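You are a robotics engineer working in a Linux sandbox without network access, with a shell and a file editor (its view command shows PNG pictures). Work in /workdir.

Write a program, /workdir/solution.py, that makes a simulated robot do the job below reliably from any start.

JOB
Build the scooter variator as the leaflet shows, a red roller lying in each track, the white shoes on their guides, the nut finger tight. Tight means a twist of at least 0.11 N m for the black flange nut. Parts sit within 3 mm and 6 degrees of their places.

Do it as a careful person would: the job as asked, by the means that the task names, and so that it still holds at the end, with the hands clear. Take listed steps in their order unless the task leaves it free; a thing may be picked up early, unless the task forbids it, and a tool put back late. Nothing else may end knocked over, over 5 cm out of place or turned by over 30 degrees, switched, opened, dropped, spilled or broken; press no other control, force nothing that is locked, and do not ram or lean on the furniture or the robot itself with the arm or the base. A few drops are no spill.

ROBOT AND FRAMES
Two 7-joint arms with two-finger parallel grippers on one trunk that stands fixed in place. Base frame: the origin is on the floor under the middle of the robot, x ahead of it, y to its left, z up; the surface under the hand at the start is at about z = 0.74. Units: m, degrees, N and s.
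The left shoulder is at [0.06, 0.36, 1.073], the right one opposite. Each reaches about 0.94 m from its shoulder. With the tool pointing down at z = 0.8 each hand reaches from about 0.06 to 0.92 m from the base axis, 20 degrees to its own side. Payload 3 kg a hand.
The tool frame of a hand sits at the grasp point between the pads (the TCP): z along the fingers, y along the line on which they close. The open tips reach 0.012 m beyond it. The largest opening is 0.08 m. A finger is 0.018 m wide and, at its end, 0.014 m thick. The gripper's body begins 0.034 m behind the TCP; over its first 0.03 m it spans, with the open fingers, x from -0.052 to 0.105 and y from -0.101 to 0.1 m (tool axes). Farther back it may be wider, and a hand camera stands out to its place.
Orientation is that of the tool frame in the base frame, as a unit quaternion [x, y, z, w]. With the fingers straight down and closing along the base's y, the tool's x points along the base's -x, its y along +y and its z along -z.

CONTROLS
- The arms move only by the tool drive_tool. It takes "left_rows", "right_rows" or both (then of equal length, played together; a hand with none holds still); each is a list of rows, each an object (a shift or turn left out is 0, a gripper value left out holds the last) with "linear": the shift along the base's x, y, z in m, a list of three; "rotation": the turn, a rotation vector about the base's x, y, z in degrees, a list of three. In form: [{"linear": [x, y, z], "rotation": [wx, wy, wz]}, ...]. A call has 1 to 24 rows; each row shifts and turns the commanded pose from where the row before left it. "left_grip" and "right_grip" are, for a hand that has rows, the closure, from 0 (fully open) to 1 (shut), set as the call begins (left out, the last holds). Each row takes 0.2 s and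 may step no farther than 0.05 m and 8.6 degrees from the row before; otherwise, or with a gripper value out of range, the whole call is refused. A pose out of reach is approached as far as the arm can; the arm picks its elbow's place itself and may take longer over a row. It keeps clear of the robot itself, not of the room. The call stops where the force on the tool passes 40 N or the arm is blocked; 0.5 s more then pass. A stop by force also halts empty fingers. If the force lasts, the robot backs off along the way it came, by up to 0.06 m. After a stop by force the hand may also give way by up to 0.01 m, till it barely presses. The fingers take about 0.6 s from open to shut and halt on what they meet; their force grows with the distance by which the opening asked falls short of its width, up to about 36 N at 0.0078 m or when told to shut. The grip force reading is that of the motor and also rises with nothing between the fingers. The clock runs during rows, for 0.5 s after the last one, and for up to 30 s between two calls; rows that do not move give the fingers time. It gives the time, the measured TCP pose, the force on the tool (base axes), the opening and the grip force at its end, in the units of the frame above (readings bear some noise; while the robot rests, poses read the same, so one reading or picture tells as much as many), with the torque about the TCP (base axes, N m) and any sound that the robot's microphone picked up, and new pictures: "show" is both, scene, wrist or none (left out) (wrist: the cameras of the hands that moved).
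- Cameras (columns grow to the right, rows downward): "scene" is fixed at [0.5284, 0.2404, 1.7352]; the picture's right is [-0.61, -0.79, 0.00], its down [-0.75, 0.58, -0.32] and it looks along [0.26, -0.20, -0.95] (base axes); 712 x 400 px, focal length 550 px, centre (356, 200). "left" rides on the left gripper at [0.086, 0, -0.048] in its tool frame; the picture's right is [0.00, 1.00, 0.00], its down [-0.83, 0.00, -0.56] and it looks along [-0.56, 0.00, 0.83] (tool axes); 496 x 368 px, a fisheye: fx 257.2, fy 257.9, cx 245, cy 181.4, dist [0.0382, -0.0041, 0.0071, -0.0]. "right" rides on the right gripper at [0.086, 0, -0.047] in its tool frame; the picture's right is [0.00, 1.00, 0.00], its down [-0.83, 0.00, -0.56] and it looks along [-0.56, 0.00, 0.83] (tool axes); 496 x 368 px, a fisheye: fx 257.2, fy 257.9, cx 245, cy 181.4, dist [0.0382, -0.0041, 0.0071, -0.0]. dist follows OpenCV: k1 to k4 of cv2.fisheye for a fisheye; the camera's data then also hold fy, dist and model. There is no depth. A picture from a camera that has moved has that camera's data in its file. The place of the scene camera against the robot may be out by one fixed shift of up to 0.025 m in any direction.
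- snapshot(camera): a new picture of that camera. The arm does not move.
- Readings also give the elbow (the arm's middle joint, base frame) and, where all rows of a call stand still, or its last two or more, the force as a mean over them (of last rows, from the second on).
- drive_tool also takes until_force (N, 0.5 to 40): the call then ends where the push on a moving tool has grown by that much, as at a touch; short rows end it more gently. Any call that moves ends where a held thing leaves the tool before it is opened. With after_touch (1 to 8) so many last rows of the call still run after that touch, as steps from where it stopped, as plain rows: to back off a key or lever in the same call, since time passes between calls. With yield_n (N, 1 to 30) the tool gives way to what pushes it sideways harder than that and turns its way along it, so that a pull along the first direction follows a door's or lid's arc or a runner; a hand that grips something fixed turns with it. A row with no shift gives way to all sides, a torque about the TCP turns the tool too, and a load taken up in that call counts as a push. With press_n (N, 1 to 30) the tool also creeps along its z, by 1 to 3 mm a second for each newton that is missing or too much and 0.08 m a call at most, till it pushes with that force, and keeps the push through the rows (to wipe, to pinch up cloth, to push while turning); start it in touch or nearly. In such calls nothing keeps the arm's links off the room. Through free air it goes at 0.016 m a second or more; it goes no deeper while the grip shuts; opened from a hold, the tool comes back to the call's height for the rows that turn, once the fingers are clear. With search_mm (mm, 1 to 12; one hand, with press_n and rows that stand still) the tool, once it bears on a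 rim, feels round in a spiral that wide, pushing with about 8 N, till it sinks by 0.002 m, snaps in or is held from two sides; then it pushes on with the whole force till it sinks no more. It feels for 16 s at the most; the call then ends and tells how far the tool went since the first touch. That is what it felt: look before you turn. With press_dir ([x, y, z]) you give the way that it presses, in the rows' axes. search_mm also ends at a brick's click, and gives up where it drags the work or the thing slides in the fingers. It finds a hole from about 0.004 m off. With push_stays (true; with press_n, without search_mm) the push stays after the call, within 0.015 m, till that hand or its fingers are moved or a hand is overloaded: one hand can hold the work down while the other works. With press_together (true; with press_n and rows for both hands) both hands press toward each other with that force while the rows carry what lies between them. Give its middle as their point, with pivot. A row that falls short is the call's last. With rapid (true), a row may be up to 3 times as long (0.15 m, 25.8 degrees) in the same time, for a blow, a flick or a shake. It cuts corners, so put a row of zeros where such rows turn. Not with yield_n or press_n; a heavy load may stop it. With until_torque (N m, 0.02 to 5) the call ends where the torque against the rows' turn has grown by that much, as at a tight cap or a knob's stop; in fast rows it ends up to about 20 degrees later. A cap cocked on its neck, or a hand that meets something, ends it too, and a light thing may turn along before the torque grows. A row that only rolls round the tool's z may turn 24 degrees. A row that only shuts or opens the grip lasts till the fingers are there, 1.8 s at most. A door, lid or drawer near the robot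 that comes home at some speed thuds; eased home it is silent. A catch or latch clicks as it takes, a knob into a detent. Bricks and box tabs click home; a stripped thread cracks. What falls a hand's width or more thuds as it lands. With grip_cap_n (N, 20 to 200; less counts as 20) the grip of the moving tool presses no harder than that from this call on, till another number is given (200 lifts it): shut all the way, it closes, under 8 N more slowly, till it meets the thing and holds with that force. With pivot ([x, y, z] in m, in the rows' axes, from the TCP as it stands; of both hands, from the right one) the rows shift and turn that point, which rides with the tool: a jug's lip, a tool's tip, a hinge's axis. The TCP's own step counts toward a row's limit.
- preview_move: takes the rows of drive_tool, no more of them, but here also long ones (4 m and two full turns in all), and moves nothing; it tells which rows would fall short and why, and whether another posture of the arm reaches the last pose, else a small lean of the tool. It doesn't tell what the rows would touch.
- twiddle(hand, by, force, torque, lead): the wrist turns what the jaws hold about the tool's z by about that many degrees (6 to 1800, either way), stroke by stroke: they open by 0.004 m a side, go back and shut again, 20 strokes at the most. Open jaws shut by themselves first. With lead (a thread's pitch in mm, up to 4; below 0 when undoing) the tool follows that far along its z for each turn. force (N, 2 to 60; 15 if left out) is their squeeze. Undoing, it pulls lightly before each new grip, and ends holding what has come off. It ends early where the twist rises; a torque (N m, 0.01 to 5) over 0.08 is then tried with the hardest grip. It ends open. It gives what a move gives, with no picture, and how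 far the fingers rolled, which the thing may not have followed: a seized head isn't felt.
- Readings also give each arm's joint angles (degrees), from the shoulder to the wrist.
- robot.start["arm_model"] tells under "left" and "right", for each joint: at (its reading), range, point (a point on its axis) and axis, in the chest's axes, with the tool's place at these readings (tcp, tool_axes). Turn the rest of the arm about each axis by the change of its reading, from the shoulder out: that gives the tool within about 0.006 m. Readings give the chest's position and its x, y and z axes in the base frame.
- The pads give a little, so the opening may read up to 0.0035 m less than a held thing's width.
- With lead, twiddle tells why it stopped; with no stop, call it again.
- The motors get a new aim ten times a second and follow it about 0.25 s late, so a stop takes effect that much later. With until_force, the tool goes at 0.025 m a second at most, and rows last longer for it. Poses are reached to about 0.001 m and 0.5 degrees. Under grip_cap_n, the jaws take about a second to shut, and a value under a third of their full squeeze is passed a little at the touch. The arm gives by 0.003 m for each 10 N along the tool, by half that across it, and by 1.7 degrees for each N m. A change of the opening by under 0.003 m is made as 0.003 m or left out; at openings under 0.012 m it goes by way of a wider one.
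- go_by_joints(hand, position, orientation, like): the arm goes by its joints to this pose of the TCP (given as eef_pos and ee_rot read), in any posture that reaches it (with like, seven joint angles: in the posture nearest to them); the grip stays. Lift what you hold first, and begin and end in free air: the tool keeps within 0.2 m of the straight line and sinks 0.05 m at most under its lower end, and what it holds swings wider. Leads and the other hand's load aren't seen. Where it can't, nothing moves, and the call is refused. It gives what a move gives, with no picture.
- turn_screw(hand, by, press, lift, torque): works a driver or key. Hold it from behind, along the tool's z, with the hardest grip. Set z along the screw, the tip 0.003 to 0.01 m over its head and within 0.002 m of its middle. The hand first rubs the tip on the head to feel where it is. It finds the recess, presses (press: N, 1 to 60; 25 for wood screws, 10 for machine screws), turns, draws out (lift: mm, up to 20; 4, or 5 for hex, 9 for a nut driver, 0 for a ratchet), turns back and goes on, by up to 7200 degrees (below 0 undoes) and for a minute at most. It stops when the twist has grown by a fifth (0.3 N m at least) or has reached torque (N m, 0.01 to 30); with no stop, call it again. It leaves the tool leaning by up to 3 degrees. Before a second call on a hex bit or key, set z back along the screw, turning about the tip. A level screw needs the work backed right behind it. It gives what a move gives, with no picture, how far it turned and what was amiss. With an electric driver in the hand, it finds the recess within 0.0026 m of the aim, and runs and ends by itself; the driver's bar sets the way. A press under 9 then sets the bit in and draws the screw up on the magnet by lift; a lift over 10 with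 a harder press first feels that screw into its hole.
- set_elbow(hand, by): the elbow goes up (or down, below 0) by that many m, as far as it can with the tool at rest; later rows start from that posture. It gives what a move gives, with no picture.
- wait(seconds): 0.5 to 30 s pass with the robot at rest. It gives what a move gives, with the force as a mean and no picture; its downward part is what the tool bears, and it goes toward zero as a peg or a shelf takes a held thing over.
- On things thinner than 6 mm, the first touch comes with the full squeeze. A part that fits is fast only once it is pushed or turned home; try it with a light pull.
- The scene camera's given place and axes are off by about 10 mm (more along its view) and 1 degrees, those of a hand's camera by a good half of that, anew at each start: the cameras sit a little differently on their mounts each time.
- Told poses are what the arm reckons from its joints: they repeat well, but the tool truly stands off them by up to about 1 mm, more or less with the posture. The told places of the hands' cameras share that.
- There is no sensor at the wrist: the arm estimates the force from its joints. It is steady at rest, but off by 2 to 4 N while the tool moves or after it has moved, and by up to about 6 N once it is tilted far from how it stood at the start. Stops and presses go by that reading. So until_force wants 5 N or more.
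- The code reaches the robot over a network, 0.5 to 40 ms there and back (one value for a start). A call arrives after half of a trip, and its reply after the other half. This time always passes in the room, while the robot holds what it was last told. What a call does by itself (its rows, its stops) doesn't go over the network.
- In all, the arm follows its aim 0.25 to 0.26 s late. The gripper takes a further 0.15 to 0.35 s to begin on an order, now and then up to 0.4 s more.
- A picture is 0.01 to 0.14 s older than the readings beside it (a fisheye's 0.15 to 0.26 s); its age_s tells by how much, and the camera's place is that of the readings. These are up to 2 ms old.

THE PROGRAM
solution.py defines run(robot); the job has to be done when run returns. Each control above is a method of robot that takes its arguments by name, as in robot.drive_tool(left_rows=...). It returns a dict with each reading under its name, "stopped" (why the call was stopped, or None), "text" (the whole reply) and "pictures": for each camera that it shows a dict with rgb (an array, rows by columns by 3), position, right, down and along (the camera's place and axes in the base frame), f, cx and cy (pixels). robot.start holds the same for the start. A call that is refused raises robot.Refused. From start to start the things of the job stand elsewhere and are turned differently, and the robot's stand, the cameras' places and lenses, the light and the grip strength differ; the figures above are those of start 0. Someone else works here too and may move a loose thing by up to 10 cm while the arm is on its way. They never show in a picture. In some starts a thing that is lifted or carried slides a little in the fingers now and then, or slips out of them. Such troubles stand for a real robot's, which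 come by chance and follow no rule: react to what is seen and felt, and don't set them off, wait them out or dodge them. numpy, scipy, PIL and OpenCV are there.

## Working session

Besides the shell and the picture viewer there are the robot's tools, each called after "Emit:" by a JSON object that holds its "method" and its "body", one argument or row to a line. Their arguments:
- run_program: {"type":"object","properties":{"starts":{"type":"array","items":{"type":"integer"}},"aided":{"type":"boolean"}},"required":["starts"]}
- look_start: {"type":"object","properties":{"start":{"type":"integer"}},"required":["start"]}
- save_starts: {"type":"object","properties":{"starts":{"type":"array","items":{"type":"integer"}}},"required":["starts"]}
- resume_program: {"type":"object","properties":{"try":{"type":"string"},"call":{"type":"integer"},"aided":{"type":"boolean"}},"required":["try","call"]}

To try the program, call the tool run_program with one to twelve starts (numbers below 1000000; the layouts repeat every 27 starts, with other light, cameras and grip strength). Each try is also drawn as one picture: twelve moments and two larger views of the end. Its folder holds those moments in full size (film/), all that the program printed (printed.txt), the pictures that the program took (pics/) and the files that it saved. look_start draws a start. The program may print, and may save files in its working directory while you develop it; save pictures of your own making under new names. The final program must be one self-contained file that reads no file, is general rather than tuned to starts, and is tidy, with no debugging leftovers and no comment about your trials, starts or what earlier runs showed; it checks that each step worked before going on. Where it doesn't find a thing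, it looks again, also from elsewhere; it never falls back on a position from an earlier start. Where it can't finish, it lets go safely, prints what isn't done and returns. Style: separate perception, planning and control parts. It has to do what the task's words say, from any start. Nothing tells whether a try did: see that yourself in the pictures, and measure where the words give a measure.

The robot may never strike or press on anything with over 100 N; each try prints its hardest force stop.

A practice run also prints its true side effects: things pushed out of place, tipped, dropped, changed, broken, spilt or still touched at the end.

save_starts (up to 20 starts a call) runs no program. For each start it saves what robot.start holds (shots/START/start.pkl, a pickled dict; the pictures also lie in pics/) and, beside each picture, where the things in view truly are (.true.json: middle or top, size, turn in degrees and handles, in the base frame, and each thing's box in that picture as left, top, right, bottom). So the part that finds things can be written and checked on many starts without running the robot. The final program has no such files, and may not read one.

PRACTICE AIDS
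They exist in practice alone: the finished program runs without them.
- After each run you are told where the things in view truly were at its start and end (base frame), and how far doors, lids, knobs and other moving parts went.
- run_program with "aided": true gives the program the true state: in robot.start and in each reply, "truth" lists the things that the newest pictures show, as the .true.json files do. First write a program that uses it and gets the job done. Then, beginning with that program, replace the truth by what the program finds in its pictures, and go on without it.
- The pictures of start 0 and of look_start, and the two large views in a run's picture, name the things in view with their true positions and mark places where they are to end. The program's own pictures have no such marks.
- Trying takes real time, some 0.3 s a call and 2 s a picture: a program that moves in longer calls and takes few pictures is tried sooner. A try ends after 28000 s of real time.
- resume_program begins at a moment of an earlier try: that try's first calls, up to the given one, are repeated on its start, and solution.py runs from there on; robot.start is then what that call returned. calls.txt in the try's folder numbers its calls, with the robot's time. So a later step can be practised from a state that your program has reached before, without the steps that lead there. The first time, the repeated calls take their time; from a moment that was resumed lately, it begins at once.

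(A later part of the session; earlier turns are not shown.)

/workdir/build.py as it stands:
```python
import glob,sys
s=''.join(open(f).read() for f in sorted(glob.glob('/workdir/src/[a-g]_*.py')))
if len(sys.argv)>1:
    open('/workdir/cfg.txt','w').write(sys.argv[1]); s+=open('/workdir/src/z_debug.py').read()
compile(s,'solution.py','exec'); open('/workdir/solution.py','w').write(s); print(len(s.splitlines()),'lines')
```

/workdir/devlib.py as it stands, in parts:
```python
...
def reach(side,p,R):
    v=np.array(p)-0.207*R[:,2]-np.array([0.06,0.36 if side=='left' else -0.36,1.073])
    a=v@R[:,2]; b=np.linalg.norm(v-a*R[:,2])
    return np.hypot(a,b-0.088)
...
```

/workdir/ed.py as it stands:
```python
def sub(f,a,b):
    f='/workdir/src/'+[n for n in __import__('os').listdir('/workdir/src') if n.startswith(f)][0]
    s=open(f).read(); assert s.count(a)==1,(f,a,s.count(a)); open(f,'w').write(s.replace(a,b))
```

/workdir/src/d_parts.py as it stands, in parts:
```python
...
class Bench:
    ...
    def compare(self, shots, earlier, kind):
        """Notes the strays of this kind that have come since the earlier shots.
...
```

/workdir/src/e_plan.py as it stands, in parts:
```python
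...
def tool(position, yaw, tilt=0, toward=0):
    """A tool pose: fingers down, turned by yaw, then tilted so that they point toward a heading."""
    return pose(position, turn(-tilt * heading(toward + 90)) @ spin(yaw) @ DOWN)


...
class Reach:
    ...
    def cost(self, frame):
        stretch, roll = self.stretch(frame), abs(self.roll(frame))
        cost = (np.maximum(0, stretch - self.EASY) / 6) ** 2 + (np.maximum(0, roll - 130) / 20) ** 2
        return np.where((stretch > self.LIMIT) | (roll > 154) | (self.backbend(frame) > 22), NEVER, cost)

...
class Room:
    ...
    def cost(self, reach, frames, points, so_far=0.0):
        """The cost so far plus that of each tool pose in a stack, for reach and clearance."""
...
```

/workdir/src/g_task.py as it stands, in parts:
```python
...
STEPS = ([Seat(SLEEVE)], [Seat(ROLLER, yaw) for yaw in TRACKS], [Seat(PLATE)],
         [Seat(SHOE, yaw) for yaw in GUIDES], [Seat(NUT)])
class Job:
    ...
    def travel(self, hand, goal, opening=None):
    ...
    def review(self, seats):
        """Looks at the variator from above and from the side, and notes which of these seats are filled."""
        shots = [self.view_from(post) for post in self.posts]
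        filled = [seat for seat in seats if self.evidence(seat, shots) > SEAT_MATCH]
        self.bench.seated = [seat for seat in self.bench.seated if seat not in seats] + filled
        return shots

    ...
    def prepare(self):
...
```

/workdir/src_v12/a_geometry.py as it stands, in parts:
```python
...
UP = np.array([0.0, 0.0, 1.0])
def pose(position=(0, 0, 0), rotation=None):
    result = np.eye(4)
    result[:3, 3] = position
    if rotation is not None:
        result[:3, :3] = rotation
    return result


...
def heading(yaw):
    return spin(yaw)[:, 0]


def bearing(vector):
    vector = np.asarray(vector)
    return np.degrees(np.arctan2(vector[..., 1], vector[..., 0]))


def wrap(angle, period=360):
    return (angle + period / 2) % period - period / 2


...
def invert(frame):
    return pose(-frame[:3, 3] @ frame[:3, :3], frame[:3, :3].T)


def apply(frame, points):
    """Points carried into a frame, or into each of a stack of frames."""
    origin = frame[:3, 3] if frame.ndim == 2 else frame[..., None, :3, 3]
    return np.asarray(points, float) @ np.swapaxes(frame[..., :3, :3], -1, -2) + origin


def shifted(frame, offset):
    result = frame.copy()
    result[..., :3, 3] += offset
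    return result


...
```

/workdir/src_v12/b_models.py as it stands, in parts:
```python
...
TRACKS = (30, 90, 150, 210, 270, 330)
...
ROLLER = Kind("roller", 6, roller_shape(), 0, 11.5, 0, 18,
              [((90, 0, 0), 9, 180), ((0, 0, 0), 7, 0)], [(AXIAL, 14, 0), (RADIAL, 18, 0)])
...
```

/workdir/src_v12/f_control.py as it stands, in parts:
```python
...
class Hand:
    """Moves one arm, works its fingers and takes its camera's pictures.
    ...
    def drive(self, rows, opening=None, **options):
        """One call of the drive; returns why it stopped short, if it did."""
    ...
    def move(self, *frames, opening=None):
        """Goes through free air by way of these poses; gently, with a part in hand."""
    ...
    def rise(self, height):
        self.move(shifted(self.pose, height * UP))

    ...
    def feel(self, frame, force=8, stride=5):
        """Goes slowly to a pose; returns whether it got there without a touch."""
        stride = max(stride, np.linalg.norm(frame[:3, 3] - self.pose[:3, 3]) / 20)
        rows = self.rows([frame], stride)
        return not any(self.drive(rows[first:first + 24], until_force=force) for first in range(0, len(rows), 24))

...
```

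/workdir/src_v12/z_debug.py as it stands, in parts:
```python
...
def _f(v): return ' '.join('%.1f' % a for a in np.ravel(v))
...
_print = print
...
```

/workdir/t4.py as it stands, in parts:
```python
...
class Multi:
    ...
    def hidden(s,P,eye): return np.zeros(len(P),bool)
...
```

```bash
cd /workdir; cat > p1.py <<'E'
from ed import sub
sub('d','''    """How well the red in a shot fills a roller's outline without spilling over it; None if it is hidden."""''','''    """How well the red in a shot fills a roller's outline without spilling over it; None if it is hidden.
    It is marked down, since a roller that lies askew on its track fills a good part of the outline too."""''')
sub('d','return np.mean(red[pixels]) - 4 * spill.sum() / outline.sum() if share > 0.6 else None','return np.mean(red[pixels]) - 4 * spill.sum() / outline.sum() - 0.17 if share > 0.6 else None')
E
python p1.py; grep -h "evidence roller 30 " runs/053_start90/log.txt | xargs; cat > hook9.py <<'E'
def hook(job):
    job.prepare(); hand = job.fitter; fx = job.bench.fixture
    def stray():
        s = [p for p in job.bench.parts if p.stray]
        _print('stray', *[_f(apply(invert(fx), p.middle)) + ' axis ' + ' '.join('%.2f' % a for a in p.pose[:3, 2] * np.sign(p.pose[2, 2])) for p in s], 'seated', len(job.bench.seated))
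        return s and s[0]
    for length, press in _CFG['modes']:
        p = stray()
        if not p: break
        loc = apply(invert(fx), p.middle); yaw = min(TRACKS, key=lambda y: abs(wrap(y - bearing(loc)))); r, t = fx[:3, :3] @ heading(yaw), fx[:3, :3] @ heading(yaw + 90)
        lean = np.sign(p.pose[:3, 2] @ t * p.pose[2, 2])
        c = fx[:3, 3] + 24.5 * r - t * lean * length / 2
        f = min([tool(c + 62 * UP, bearing(r) + k) for k in (0, 180)], key=lambda f: hand.reach.cost(f))
        job.travel(hand, shifted(f, 45 * UP), 0); hand.move(shifted(f, 14 * UP)); hand.feel(f, 5, 2.5)
        z0 = hand.pose[2, 3] - fx[2, 3] - 12
        hand.drive([{'linear': (t * lean * 0.001).tolist()}] * length + [Hand.STILL] * 2, press_n=press)
        _print(length, press, 'touch %.1f end %.1f' % (z0, hand.pose[2, 3] - fx[2, 3] - 12))
        hand.rise(45); job.bench.compare(job.review(STEPS[1]), job.reference, ROLLER)
    stray(); raise SystemExit
E
python build.py "{'cp':'runs/049_start90/cp104.pkl','hook':'hook9.py','modes':[(8,4),(12,4),(16,4),(12,8)]}"
```

```text
evidence roller 30 2 0.28 evidence roller 30 2 0.25 evidence roller 30 2 0.46 evidence roller 30 2 0.55
2484 lines
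```

Emit:
{"method": "resume_program", "body": {
  "try": "049_start90",
  "call": 104,
  "aided": true
}}

```text
start 90: the program ran to its end; ended at 273 s after 28 calls; force stops 0; side effects: none; picture: runs/054_start90/film.png
truly, at the start (base frame, m): pulley sleeve middle [0.662, -0.08, 0.761], turned -66.0 degrees; ramp plate middle [0.838, -0.074, 0.747], turned -93.0 degrees; red roller weight middle [0.755, 0.38, 0.757], turned -90.0 degrees; red roller weight middle [0.749, 0.306, 0.757], turned -90.0 degrees; red roller weight middle [0.755, 0.28, 0.757], turned -90.0 degrees; red roller weight middle [0.853, 0.358, 0.757], turned -90.0 degrees; red roller weight middle [0.855, 0.33, 0.757], turned -90.0 degrees; red roller weight middle [0.855, 0.28, 0.757], turned -90.0 degrees; white guide shoe middle [0.891, -0.186, 0.749], turned -5.0 degrees; white guide shoe middle [0.649, -0.201, 0.749], turned 13.0 degrees; white guide shoe middle [0.77, -0.168, 0.749], turned -23.0 degrees; black flange nut middle [0.812, -0.278, 0.746], turned -117.0 degrees
truly, at the end (base frame, m): pulley sleeve middle [0.785, 0.06, 0.773], turned 8.0 degrees; ramp plate middle [0.838, -0.074, 0.747], turned -93.0 degrees; red roller weight middle [0.807, 0.074, 0.785], turned -92.0 degrees; red roller weight middle [0.749, 0.306, 0.757], turned -90.0 degrees; red roller weight middle [0.755, 0.28, 0.757], turned -90.0 degrees; red roller weight middle [0.853, 0.358, 0.757], turned -90.0 degrees; red roller weight middle [0.855, 0.33, 0.757], turned -90.0 degrees; red roller weight middle [0.855, 0.28, 0.757], turned -90.0 degrees; white guide shoe middle [0.891, -0.186, 0.749], turned -5.0 degrees; white guide shoe middle [0.649, -0.201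, 0.749], turned 13.0 degrees; white guide shoe middle [0.77, -0.168, 0.749], turned -23.0 degrees; black flange nut middle [0.812, -0.278, 0.746], turned -117.0 degrees; leaflet middle [1.05, 0.148, 0.873], turned -78.0 degrees; black damper rubber middle [0.685, -0.492, 0.754], turned -90.0 degrees; black damper rubber middle [0.685, -0.577, 0.754], turned -90.0 degrees; black damper rubber middle [0.81, -0.492, 0.754], turned -90.0 degrees
stray 25.5 15.5 44.7 axis 0.14 -0.60 0.79 seated 1
8 4 touch 55.9 end 57.9
stray 24.4 14.8 42.8 axis 0.42 -0.63 0.65 seated 1
12 4 touch 56.0 end 59.5
stray seated 2
stray seated 2
```

```bash
cd /workdir; ls; wc -l src/*.py; cat build.py; diff -r src src_v12 | head -300
```

```text
__pycache__
build.py
cfg.txt
crop.py
dev.py
devlib.py
dr.py
ed.py
edge.py
fitfix.py
fitparts.py
geo.py
hook1.py
hook2.py
hook3.py
hook4.py
hook5.py
hook6.py
hook7.py
hook8.py
hook9.py
lg.py
mont.py
p1.py
pics
pm.py
runs
sh2.py
shots
show.py
solution.py
src
src_v1
src_v10
src_v11
src_v12
src_v2
src_v3
src_v4
src_v5
src_v6
src_v7
src_v8
src_v9
start0
t1.py
t10.py
t11.py
t12.py
t13.py
t14.py
t15.py
t16.py
t17.py
t18.py
t19.py
t2.py
t20.py
t21.py
t22.py
t23.py
t24.py
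t25.py
t26.py
t27.py
t28.py
t29.py
t3.py
t30.py
t31.py
t32.py
t33.py
t34.py
t35.py
t36.py
t37.py
t38.py
t39.py
t4.py
t40.py
t41.py
t42.py
t43.py
t44.py
t45.py
t46.py
t47.py
t48.py
t49.py
t5.py
t50.py
t51.py
t52.py
t53.py
t54.py
t55.py
t56.py
t57.py
t58.py
t59.py
t6.py
t60.py
t7.py
t8.py
t9.py
tmp
   171 src/a_geometry.py
   229 src/b_models.py
   292 src/c_vision.py
   507 src/d_parts.py
   528 src/e_plan.py
   152 src/f_control.py
   490 src/g_task.py
   115 src/z_debug.py
  2484 total
import glob,sys
s=''.join(open(f).read() for f in sorted(glob.glob('/workdir/src/[a-g]_*.py')))
if len(sys.argv)>1:
    open('/workdir/cfg.txt','w').write(sys.argv[1]); s+=open('/workdir/src/z_debug.py').read()
compile(s,'solution.py','exec'); open('/workdir/solution.py','w').write(s); print(len(s.splitlines()),'lines')
diff -r src/d_parts.py src_v12/d_parts.py
249,250c249
<     """How well the red in a shot fills a roller's outline without spilling over it; None if it is hidden.
<     It is marked down, since a roller that lies askew on its track fills a good part of the outline too."""
---
>     """How well the red in a shot fills a roller's outline without spilling over it; None if it is hidden."""
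254c253
<     return np.mean(red[pixels]) - 4 * spill.sum() / outline.sum() - 0.17 if share > 0.6 else None
---
>     return np.mean(red[pixels]) - 4 * spill.sum() / outline.sum() if share > 0.6 else None
410c409
<         For a stray, which may well lean, middles are the heights at which its middle is to be tried."""
---
>         middles are the heights at which the middle of a leaning part is to be tried, if known."""
431,432c430,431
<             if middles or best()[0] < CLEAR_MATCH and kind in self.upset and is_close:
<                 consider(kind, LEANING, 0.06 if middles else 0.12)
---
>             if best()[0] < CLEAR_MATCH and kind in self.upset and is_close:
>                 consider(kind, LEANING, 0.12)
diff -r src/e_plan.py src_v12/e_plan.py
46,48d45
< SWEPT = np.vstack([BODY] + [hand_points(opening)[len(BODY):] for opening in (0, 27, 54, 80)])
< 
< 
155,156c152,153
<     def route(self, reach, start, end):
<         """Poses for an empty hand to pass from start to end, clear of everything however far it is open."""
---
>     def route(self, reach, start, end, points):
>         """Poses for an empty hand to pass from start to end, clear of everything."""
158c155
<         levels = np.maximum(way[:, 2, 3] + 14 - self.headroom(way, SWEPT, True), min(start[2, 3], end[2, 3]))
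---
>         levels = np.maximum(way[:, 2, 3] + 14 - self.headroom(way, points, True), min(start[2, 3], end[2, 3]))
189c186
<         self.opening = width + 12 + round(abs(skew) / 4 + max(0, abs(cant) - 12) / 4)
---
>         self.opening = width + 12 + round(abs(skew) / 4)
239,246c236,240
<         closings = np.array(directions) @ part.pose[:3, :3].T
<         suited = [style for style in styles if directions is not RADIAL or style[4] == 0]
<         for closing, (depth, tilt, offset, cant, skew) in itertools.product(closings, suited):
<             slope = 90 - angle_between(closing, UP)
<             lean = abs(slope - cant)
<             tips = max(-depth, heights.min() + 2.8 + (width / 2 + 21) * np.sin(np.radians(lean)) - point[2])
<             if lean < 33 and abs(cant) < abs(slope) + 13 and point[2] + tips < heights.max() - 4:
<                 found.append(Grasp(part, closing, width, point, tips, tilt, offset, cant, skew))
---
>         suited = styles if directions is not RADIAL else [style for style in styles if not any(style[4:])]
>         for closing, (depth, *style) in itertools.product(np.array(directions) @ part.pose[:3, :3].T, suited):
>             tips = max(-depth, heights.min() + 2.8 + (width / 2 + 21) * abs(closing[2]) - point[2])
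>             if abs(closing[2]) < 0.55 and point[2] + tips < heights.max() - 4:
>                 found.append(Grasp(part, closing, width, point, tips, *style))
251,253c245,246
< CRAMPED = list(itertools.product((7, 3, 1, -1, -4), (0, 16, -16, 32, -32), (0, 6, -6), (0, 12, -12, 26, -26, 40, -40),
<                                  (0, 16, -16)))
< TURNING = [(7, MOST_TILT, offset, 0, 0) for offset in (0, 4, 8)]
---
> CRAMPED = list(itertools.product((7, 3, 1, -1, -4), (0, 16, -16, 32, -32), (0, 6, -6), (0, 12, -12), (0, 16, -16)))
> TURNING = [(7, MOST_TILT, offset) for offset in (0, 4, 8)]
362,365d354
<     def is_hopeful(self, part):
<         """Whether a part is worth another try. A stray is in the way, and worth more of them."""
<         return self.tries(part) < (9 if part.stray else 3)
< 
379c368
<         frames[:, 2, 3] += np.maximum(0, 16 - Room(self.bench).headroom(frames, SWEPT, True))
---
>         frames[:, 2, 3] += np.maximum(0, 16 - Room(self.bench).headroom(frames, hand_points(80), True))
477,478c466
<         """The push that slides a hemmed-in part farthest into the open, by another way than before; or None.
<         For one that is lodged in the pulley, a short nudge is better than none."""
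---
>         """The push that slides a hemmed-in part farthest into the open, or None."""
481,482c469,470
<         is_lodged = bottom > bench.level + BASE_TOP + 3
<         bottom = max(bottom, is_lodged * (bench.level + RIM_TOP))
---
>         if bottom > bench.level + BASE_TOP + 3:
>             bottom = max(bottom, bench.level + RIM_TOP)
485d472
<         tried = [bearing(place - frame[:3, 3]) for place, frame in self.letdowns if gap(place, part.middle) < 15]
491c478
<         for yaw, length in itertools.product(range(0, 360, 15), (8, 25, 50, 80)):
---
>         for yaw, length in itertools.product(range(0, 360, 15), (25, 50, 80)):
493,494c480
<             gain = plight(part.middle) - plight(part.middle + shift) - length / 40
<             cost = sum(max(0, 120 - abs(wrap(yaw - before))) / 5 for before in tried) - gain
---
>             cost = plight(part.middle + shift) + length / 40
496,498c482,483
<             is_free = np.mean(room.tight[bench.cell(passing)] > bottom + 3) < 0.01
<             helps = (is_free or length < 10) if is_lodged else (is_free and gain > 1)
<             if cost > best[0] or not helps:
---
>             is_blocked = np.mean(room.tight[bench.cell(passing)] > bottom + 3) > 0.01
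>             if is_blocked or cost > min(best[0], plight(part.middle) - 1):
502c487
<                 costs = room.entry_cost(reach, starts, 0, cost + 3 * (1 + starts[:, 2, 2]))
---
>                 costs = room.entry_cost(reach, starts, 0, cost + 3 * (1 + starts[:, 2, 2]) + self.doubts(starts))
519c504
<             move = (self.tries(part) % 3 == 2 and self.pushing(part) or grasp and Fit(self.fitter, part, grasp)
---
>             move = (self.tries(part) == 2 and self.pushing(part) or grasp and Fit(self.fitter, part, grasp)
diff -r src/g_task.py src_v12/g_task.py
45c45
<         room = Room(self.bench)
---
>         room, points = Room(self.bench), hand_points(round(hand.opening))
47c47
<             points, load = hand_points(round(hand.opening)), apply(hand.held, hand.grasp.kind.shape.points)
---
>             load = apply(hand.held, hand.grasp.kind.shape.points)
50c50
<             hand.move(*room.route(hand.reach, hand.pose, goal), opening=opening)
---
>             hand.move(*room.route(hand.reach, hand.pose, goal, points), opening=opening)
166c166
<             hopeful = [part for part in self.bench.of_kind(seat.kind) if self.planner.is_hopeful(part)]
---
>             hopeful = [part for part in self.bench.of_kind(seat.kind) if self.planner.tries(part) < 3]
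236,237c236
<         if not part.stray:
<             self.inspect(part.middle, 150)
---
>         self.inspect(part.middle, 150)
```

```bash
cd /workdir; cat src/a_geometry.py src/b_models.py
```

```text
"""Builds the scooter variator: sleeve, six rollers, ramp plate, three guide shoes, flange nut.

The right hand brings far parts within reach of the left hand, which does the assembly.
Lengths are in mm, angles in degrees, forces in N; a pose is a 4 x 4 matrix.
"""
import collections
import copy
import functools
import itertools

import cv2
import numpy as np
from numpy.lib.stride_tricks import sliding_window_view
from scipy.spatial.transform import Rotation

# ======================================================================================
# Geometry
# ======================================================================================

UP = np.array([0.0, 0.0, 1.0])


def pose(position=(0, 0, 0), rotation=None):
    result = np.eye(4)
    result[:3, 3] = position
    if rotation is not None:
        result[:3, :3] = rotation
    return result


def turn(vector):
    """Rotation matrix of a rotation vector."""
    return cv2.Rodrigues(np.radians(np.asarray(vector, float)))[0]


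def turn_vector(rotation):
    return Rotation.from_matrix(rotation[:3, :3]).as_rotvec(degrees=True)


def spin(yaw):
    return turn([0, 0, yaw])


def heading(yaw):
    return spin(yaw)[:, 0]


def bearing(vector):
    vector = np.asarray(vector)
    return np.degrees(np.arctan2(vector[..., 1], vector[..., 0]))


def wrap(angle, period=360):
    return (angle + period / 2) % period - period / 2


def angle_between(a, b):
    return np.degrees(np.arctan2(np.linalg.norm(np.cross(a, b)), np.dot(a, b)))


def turn_onto(a, b):
    """The shortest rotation that takes direction a to direction b."""
    axis = np.cross(a, b)
    return turn(axis / (np.linalg.norm(axis) + 1e-12) * angle_between(a, b))


def invert(frame):
    return pose(-frame[:3, 3] @ frame[:3, :3], frame[:3, :3].T)


def apply(frame, points):
    """Points carried into a frame, or into each of a stack of frames."""
    origin = frame[:3, 3] if frame.ndim == 2 else frame[..., None, :3, 3]
    return np.asarray(points, float) @ np.swapaxes(frame[..., :3, :3], -1, -2) + origin


def shifted(frame, offset):
    result = frame.copy()
    result[..., :3, 3] += offset
    return result


def nudged(frame, step):
    """The frame shifted by step[:3] and turned about its own origin by step[3:], in outer axes."""
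    return pose(frame[:3, 3] + step[:3], turn(step[3:6]) @ frame[:3, :3])


def gap(a, b):
    """Level distance between two points."""
    return float(np.hypot(a[0] - b[0], a[1] - b[1]))


def lattice(xs, ys, zs):
    return np.array(list(itertools.product(xs, ys, zs)), float)


class Shape:
    """A rigid body: points along its edges, and the boxes and tubes that hide what lies behind.
    solids holds (corner points, colour class) for each of these, a wide ring in pieces."""

    def __init__(self, tint="grey", shiny=False):
        self.tint, self.shiny = tint, shiny
        self.points = np.zeros((0, 3))
        self.tangents = np.zeros((0, 3))
        self.boxes, self.tubes, self.outlines, self.solids = [], [], [], []

    def add(self, points, tangents):
        self.points = np.vstack([self.points, points])
        self.tangents = np.vstack([self.tangents, tangents])

    def line(self, start, end, count, yaw=0):
        start, end = spin(yaw) @ start, spin(yaw) @ end
        along = (np.arange(count)[:, None] + 1) / (count + 1)
        self.add(start + (end - start) * along, np.tile((end - start) / np.linalg.norm(end - start), (count, 1)))

    def loop(self, corners, z, count):
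        for a, b in zip(corners, corners[1:] + corners[:1]):
            self.line((*a, z), (*b, z), count)

    def arc(self, radius, z, count, first=0, last=360):
        a = np.radians(first + (last - first) * (np.arange(count) + 0.5) / count)
        self.add(np.c_[radius * np.cos(a), radius * np.sin(a), np.full(count, z)],
                 np.c_[-np.sin(a), np.cos(a), np.zeros(count)])

    def box(self, a, b, yaw=0, tint=None):
        self.boxes.append((np.minimum(a, b), np.maximum(a, b), spin(yaw)))
        self.solids.append((lattice(*zip(a, b)) @ spin(yaw).T, tint or self.tint))

    def tube(self, inner, outer, bottom, top, outline=0):
        self.tubes.append((inner, outer, bottom, top))
        if outline:
            self.outlines.append((outer, np.linspace(bottom, top, outline + 2)[1:-1]))
        ring = np.array([lattice((inner, outer), [0], (bottom, top)) @ spin(yaw).T for yaw in range(0, 361, 15)])
        pieces = [ring[k:k + 2] for k in range(len(ring) - 1)] if inner > 20 else [ring]
        self.solids += [(piece.reshape(-1, 3), self.tint) for piece in pieces]

    def edges(self, eye, up):
        """Edge points and their tangents, with the outlines of round sides as seen from eye.
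        A shiny side that lies level shows best where it mirrors the horizon."""
        points, tangents = [self.points], [self.tangents]
        for (radius, heights), side in itertools.product(self.outlines, (-1, 1)):
            grazing = np.degrees(np.arccos(min(1.0, radius / (gap(eye, (0, 0)) + 1e-9))))
            lines = [(bearing(eye) + side * grazing, heights)]
            if self.shiny and abs(up[2]) < 0.5:
                lines.append((bearing(up) + wrap(bearing(eye) - bearing(up)) / 2 + side * 45,
                              np.linspace(heights[0], heights[-1], 4 * len(heights))))
            for yaw, along in lines:
                points.append(radius * heading(yaw) + along[:, None] * UP)
                tangents.append(np.tile(UP, (len(along), 1)))
        return np.vstack(points), np.vstack(tangents)

    def hides(self, points, eye, skin=0.25):
        rays = eye - points + 1e-7
        rays /= np.linalg.norm(rays, axis=1, keepdims=True)
        hidden = np.zeros(len(points), bool)
        for low, high, axes in self.boxes:
            origin, ray = points @ axes, rays @ axes + 1e-12
            a, b = (low - origin) / ray, (high - origin) / ray
            hidden |= np.maximum(a, b).min(1) - np.maximum(np.minimum(a, b).max(1), 0) > skin
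        level = (rays[:, :2] ** 2).sum(1)
        closest = -(points[:, :2] * rays[:, :2]).sum(1) / level
        for inner, outer, bottom, top in self.tubes:
            a, b = (bottom - points[:, 2]) / rays[:, 2], (top - points[:, 2]) / rays[:, 2]
            enter, leave = np.maximum(np.minimum(a, b), 0), np.maximum(a, b)
            inside = []
            for radius in (outer - 0.02, inner):
                half = np.sqrt(np.maximum(closest ** 2 - ((points[:, :2] ** 2).sum(1) - radius ** 2) / level, 0))
                inside.append(np.maximum(np.minimum(closest + half, leave) - np.maximum(closest - half, enter), 0))
            hidden |= inside[0] - inside[1] > skin
        return hidden


# ======================================================================================
# Models of the fixture, the parts and the fingers
# ======================================================================================

TRACKS = (30, 90, 150, 210, 270, 330)
GUIDES = (0, 120, 240)
BASE_HALF, BASE_TOP, RACK_TOP = 69.9, 10.0, 8.0
WALL_TOP, RIM_TOP, PLATE_TOP, GUIDE_TOP, SHAFT_TOP = 41.7, 48.9, 57.0, 65.8, 82.0
FINGER_TIP = 12.0


def base_shape():
    shape = Shape()
    corners = [(BASE_HALF * a, BASE_HALF * b) for a, b in ((1, 1), (-1, 1), (-1, -1), (1, -1))]
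    shape.loop(corners, BASE_TOP, 16)
    shape.loop(corners, 0.5, 16)
    shape.box((-BASE_HALF, -BASE_HALF, 0), (BASE_HALF, BASE_HALF, BASE_TOP))
    shape.tube(47.55, 51.45, 20, RIM_TOP)
    shape.tube(0, 52, 15, 25)
    shape.arc(51.45, RIM_TOP, 70)
    shape.arc(47.55, RIM_TOP, 70)
    shape.tube(0, 7.5, 20, SHAFT_TOP - 3)
    return shape


def pulley_shape():
    shape = Shape()
    shape.tube(47.55, 51.45, 20, RIM_TOP)
    shape.arc(51.45, RIM_TOP, 70)
    shape.arc(47.55, RIM_TOP, 70)
    shape.tube(12.9, 16.9, 20, 45.1)
    shape.arc(16.9, 45.1, 30)
    shape.arc(12.9, 45.1, 30)
    shape.tube(0, 7.5, 43, 62, outline=4)
    shape.tube(0, 5.9, 62, SHAFT_TOP, outline=6)
    shape.arc(5.7, SHAFT_TOP, 12)
    for yaw, side in itertools.product(TRACKS, (-1, 1)):
        for y in (8.8, 10.6):
            shape.line((18, side * y, WALL_TOP), (46, side * y, WALL_TOP), 5, yaw)
        shape.box((15, side * 8.8, 20), (46, side * 10.6, WALL_TOP), yaw)
    for yaw in GUIDES:
        shape.box((40, -2, 20), (51, 2, GUIDE_TOP), yaw)
        for y in (-2, 2):
            shape.line((40, y, GUIDE_TOP), (51, y, GUIDE_TOP), 4, yaw)
            for x in (40, 51):
                shape.line((x, y, RIM_TOP), (x, y, GUIDE_TOP), 5, yaw)
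    return shape


def fixture_shape(base_yaw):
    """Pulley and base as one, in the pulley's frame."""
    shape = pulley_shape()
    for yaw, z in itertools.product(base_yaw + np.arange(0, 360, 90), (0.5, BASE_TOP)):
        shape.line((BASE_HALF, -BASE_HALF, z), (BASE_HALF, BASE_HALF, z), 16, yaw)
    shape.box((-BASE_HALF, -BASE_HALF, 0), (BASE_HALF, BASE_HALF, BASE_TOP), base_yaw, "blue")
    for yaw in base_yaw + np.arange(0, 360, 90):
        shape.box((50, 50, 0), (66, 66, BASE_TOP + 7), yaw)
    shape.tube(0, 52, 15, 25)
    return shape


def rack_shape():
    """A wooden strip, bolted down at both ends, with ridges between which the rollers lie."""
    shape = Shape("wood")
    shape.box((-88, -14, 0), (88, 14, RACK_TOP))
    for yaw in (0, 180):
        shape.line((-88, 14, RACK_TOP), (88, 14, RACK_TOP), 30, yaw)
        shape.line((88, -14, RACK_TOP), (88, 14, RACK_TOP), 12, yaw)
        shape.box((74, -6, 0), (86, 6, RACK_TOP + 5), yaw, "grey")
        for x in (9.5, 40.5, 59.5):
            shape.box((x - 1.5, -14, 0), (x + 1.5, 14, RACK_TOP + 3.5), yaw)
            for edge in (x - 1.5, x + 1.5):
                shape.line((edge, -14, RACK_TOP + 3.5), (edge, 14, RACK_TOP + 3.5), 4, yaw)
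    return shape


def sleeve_shape():
    shape = Shape(shiny=True)
    shape.tube(7.9, 11.9, -20.6, 20.6, outline=6)
    for z in (-20.6, 20.6):
        shape.arc(11.9, z, 28)
        shape.arc(7.9, z, 24)
    return shape


def roller_shape():
    shape = Shape("red")
    shape.tube(0, 8.95, -6.85, 6.85, outline=7)
    for z in (-6.85, 6.85):
        shape.arc(8.95, z, 24)
        shape.arc(5.5, z, 8)
    return shape


def plate_shape():
    shape = Shape("gold")
    for yaw in GUIDES:
        for z in (0, 3):
            shape.arc(46, z, 22, yaw + 9, yaw + 111)
            shape.line((34.1, -6.3, z), (34.1, 6.3, z), 5, yaw)
            for y in (-6.3, 6.3):
                shape.line((34.1, y, z), (45.5, y, z), 5, yaw)
        for y in (-1, 1):
            shape.box((30, 6.3 * y, 0), (44, 14 * y, 3), yaw)
        for k in range(7):
            shape.box((20, -6.3, 0), (45.5, 6.3, 3), yaw + 18 + 14 * k)
    shape.tube(7.8, 34.1, 0, 3)
    shape.tube(7.8, 11.9, 3, 15, outline=4)
    shape.arc(11.9, 15, 20)
    shape.arc(7.8, 15, 20)
    shape.arc(11.9, 3, 20)
    return shape


def ramps_shape():
    """The faint edges of the ramps pressed into the plate, and the hub that may hide them."""
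    shape = Shape("gold")
    for yaw, y in itertools.product(TRACKS, (-6.5, 6.5)):
        shape.line((21, y, 3), (42, y, 5.7), 8, yaw)
    shape.tube(0, 11.9, 3, 15)
    return shape


def shoe_shape():
    shape = Shape()
    slot = [(8, -2.4), (-0.6, -2.4), (-0.6, 2.4), (8, 2.4)]
    for back, half, z, count in ((-8, 9, 17.8, 5), (-5.5, 5.7, 0, 3)):
        shape.loop([(8, half), (back, half), (back, -half), (8, -half)] + slot, z, count)
    for y in (-1, 1):
        shape.box((-8, 2.4 * y, 6.7), (8, 9 * y, 17.8))
        shape.box((-5.5, 2.4 * y, 0), (8, 5.7 * y, 6.7))
        shape.line((8, 2.4 * y, 0), (8, 2.4 * y, 17.8), 6)
        shape.line((-8, 9 * y, 6.7), (8, 9 * y, 6.7), 5)
        shape.line((8, 5.7 * y, 6.7), (8, 9 * y, 6.7), 2)
        for x in (-8, 8):
            shape.line((x, 9 * y, 6.7), (x, 9 * y, 17.8), 4)
        for x in (-5.5, 8):
            shape.line((x, 5.7 * y, 0), (x, 5.7 * y, 6.7), 2)
    shape.line((-8, -9, 6.7), (-8, 9, 6.7), 5)
    shape.box((-8, -9, 6.7), (-0.6, 9, 17.8))
    shape.box((-5.5, -5.7, 0), (-0.6, 5.7, 6.7))
    return shape


def nut_shape():
    """The corners of the hexagon lie on the x axis, so that two flats face along y."""
    shape = Shape()
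    corners = [tuple(9.76 * heading(yaw)[:2]) for yaw in range(0, 360, 60)]
    shape.loop(corners, 12.9, 5)
    shape.loop(corners, 1.8, 3)
    for corner in corners:
        shape.line((*corner, 1.8), (*corner, 12.9), 3)
    for yaw in (0, 60, 120):
        shape.box((-4.88, -8.45, 1), (4.88, 8.45, 12.9), yaw)
    shape.tube(0, 11.9, 0, 1.8)
    shape.arc(6.2, 12.9, 20)
    shape.arc(11.9, 1.8, 20)
    shape.arc(11.9, 0, 24)
    shape.arc(6.2, 0, 16)
    return shape


def pad_shape(opening):
    """The edges of both finger pads that the hand's own camera sees, in the tool frame."""
    shape = Shape()
    front, back, half = 10.2, -5.35, 8.5
    for side in (-1, 1):
        def corner(x, y, z):
            return x, side * (opening / 2 + y), z
        shape.line(corner(half, 1, front), corner(half, 9.4, front), 7)
        shape.line(corner(half, 9.4, front), corner(half, 9.5, back), 10)
        shape.line(corner(half, 8, back), corner(-half, 8, back), 6)
        shape.line(corner(-half, 1, back), corner(-half, 9, back), 6)
        shape.line(corner(half, 14.35, front), corner(half, 14.45, back), 6)
    return shape


def finger_shape(opening):
    """Boxes that enclose both fingers and the palm, in the tool frame."""
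    shape = Shape("hand")
    for side in (-1, 1):
        shape.box((-21, 0, -50), (21, side * 105, -34))
        for x, inner, outer, back, front in ((9.5, -0.4, 16, -6, 12.8), (10.5, 7, 24, -16, -5), (12, 12, 31, -45, -14)):
            shape.box((-x, side * (opening / 2 + inner), back), (x, side * (opening / 2 + outer), front))
    return shape


class Kind:
    """A kind of part, of which the variator takes count pieces.

    middle is the height of its middle in its own frame, radius its largest level radius,
    period its symmetry about its own z (0: round, and alike at both ends).
    rests lists how it can lie on a level top, the usual way first: (turn vector, height of its
    origin, symmetry of the heading); basin is the lean from which it safely drops onto one of them.
    pinches lists how it can be held, the way for fitting first: (closing directions, width, height
    of the point between the pads)."""

    def __init__(self, name, count, shape, middle, radius, period, basin, rests, pinches):
        self.name, self.count, self.shape, self.tint = name, count, shape, shape.tint
        self.middle, self.radius, self.period, self.basin = middle * UP, radius, period, basin
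        self.rests = [(pose((0, 0, height), turn(vector)), symmetry) for vector, height, symmetry in rests]
        self.pinches = pinches

    def equal(self, yaw, flipped=False):
        """The nearest turn, in the part's own frame, that leaves it looking the same."""
        step = self.period or 1
        return pose(rotation=spin(step * round(yaw / step)) @ turn((180 * (flipped and not self.period), 0, 0)))

    def quarter_turns(self, rest):
        """How often a part that lies this way has to be turned over to lie the usual way."""
        return round(angle_between(self.rests[rest][0][2, :3], self.rests[0][0][2, :3]) / 90)


BASE, PULLEY, RACK, RAMPS = base_shape(), pulley_shape(), rack_shape(), ramps_shape()
RADIAL, AXIAL = [heading(yaw) for yaw in range(0, 360, 10)], [UP, -UP]
SLEEVE = Kind("sleeve", 1, sleeve_shape(), 0, 12, 0, 8,
              [((0, 0, 0), 21, 0), ((0, 90, 0), 12, 180)], [(RADIAL, 24, 0), (AXIAL, 42, 0)])
ROLLER = Kind("roller", 6, roller_shape(), 0, 11.5, 0, 18,
              [((90, 0, 0), 9, 180), ((0, 0, 0), 7, 0)], [(AXIAL, 14, 0), (RADIAL, 18, 0)])
PLATE = Kind("ramp plate", 1, plate_shape(), 3, 46, 120, 12, [((0, 0, 0), 0, 120)], [(RADIAL, 24, 12.5)])
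SHOE = Kind("shoe", 3, shoe_shape(), 10, 12, 360, 8,
            [((0, 0, 0), 0, 360), ((180, 0, 0), 17.8, 360), ((0, 90, 0), 8, 360), ((0, -90, 0), 8, 360),
             ((90, 0, 0), 9, 360), ((-90, 0, 0), 9, 360)],
            [(RADIAL[9::18], 18, 11), (RADIAL[::18], 16, 11), (AXIAL, 18, 8.9)])
NUT = Kind("nut", 1, nut_shape(), 6, 12, 60, 36,
           [((0, 0, 0), 0, 60), ((180, 0, 0), 12.9, 60), ((107.3, 0, 0), 11.9, 360)],
           [(RADIAL[3::6], 17, 11), (RADIAL, 24, 1), (AXIAL, 13, 6.5)])
KINDS = (SLEEVE, ROLLER, PLATE, SHOE, NUT)
```

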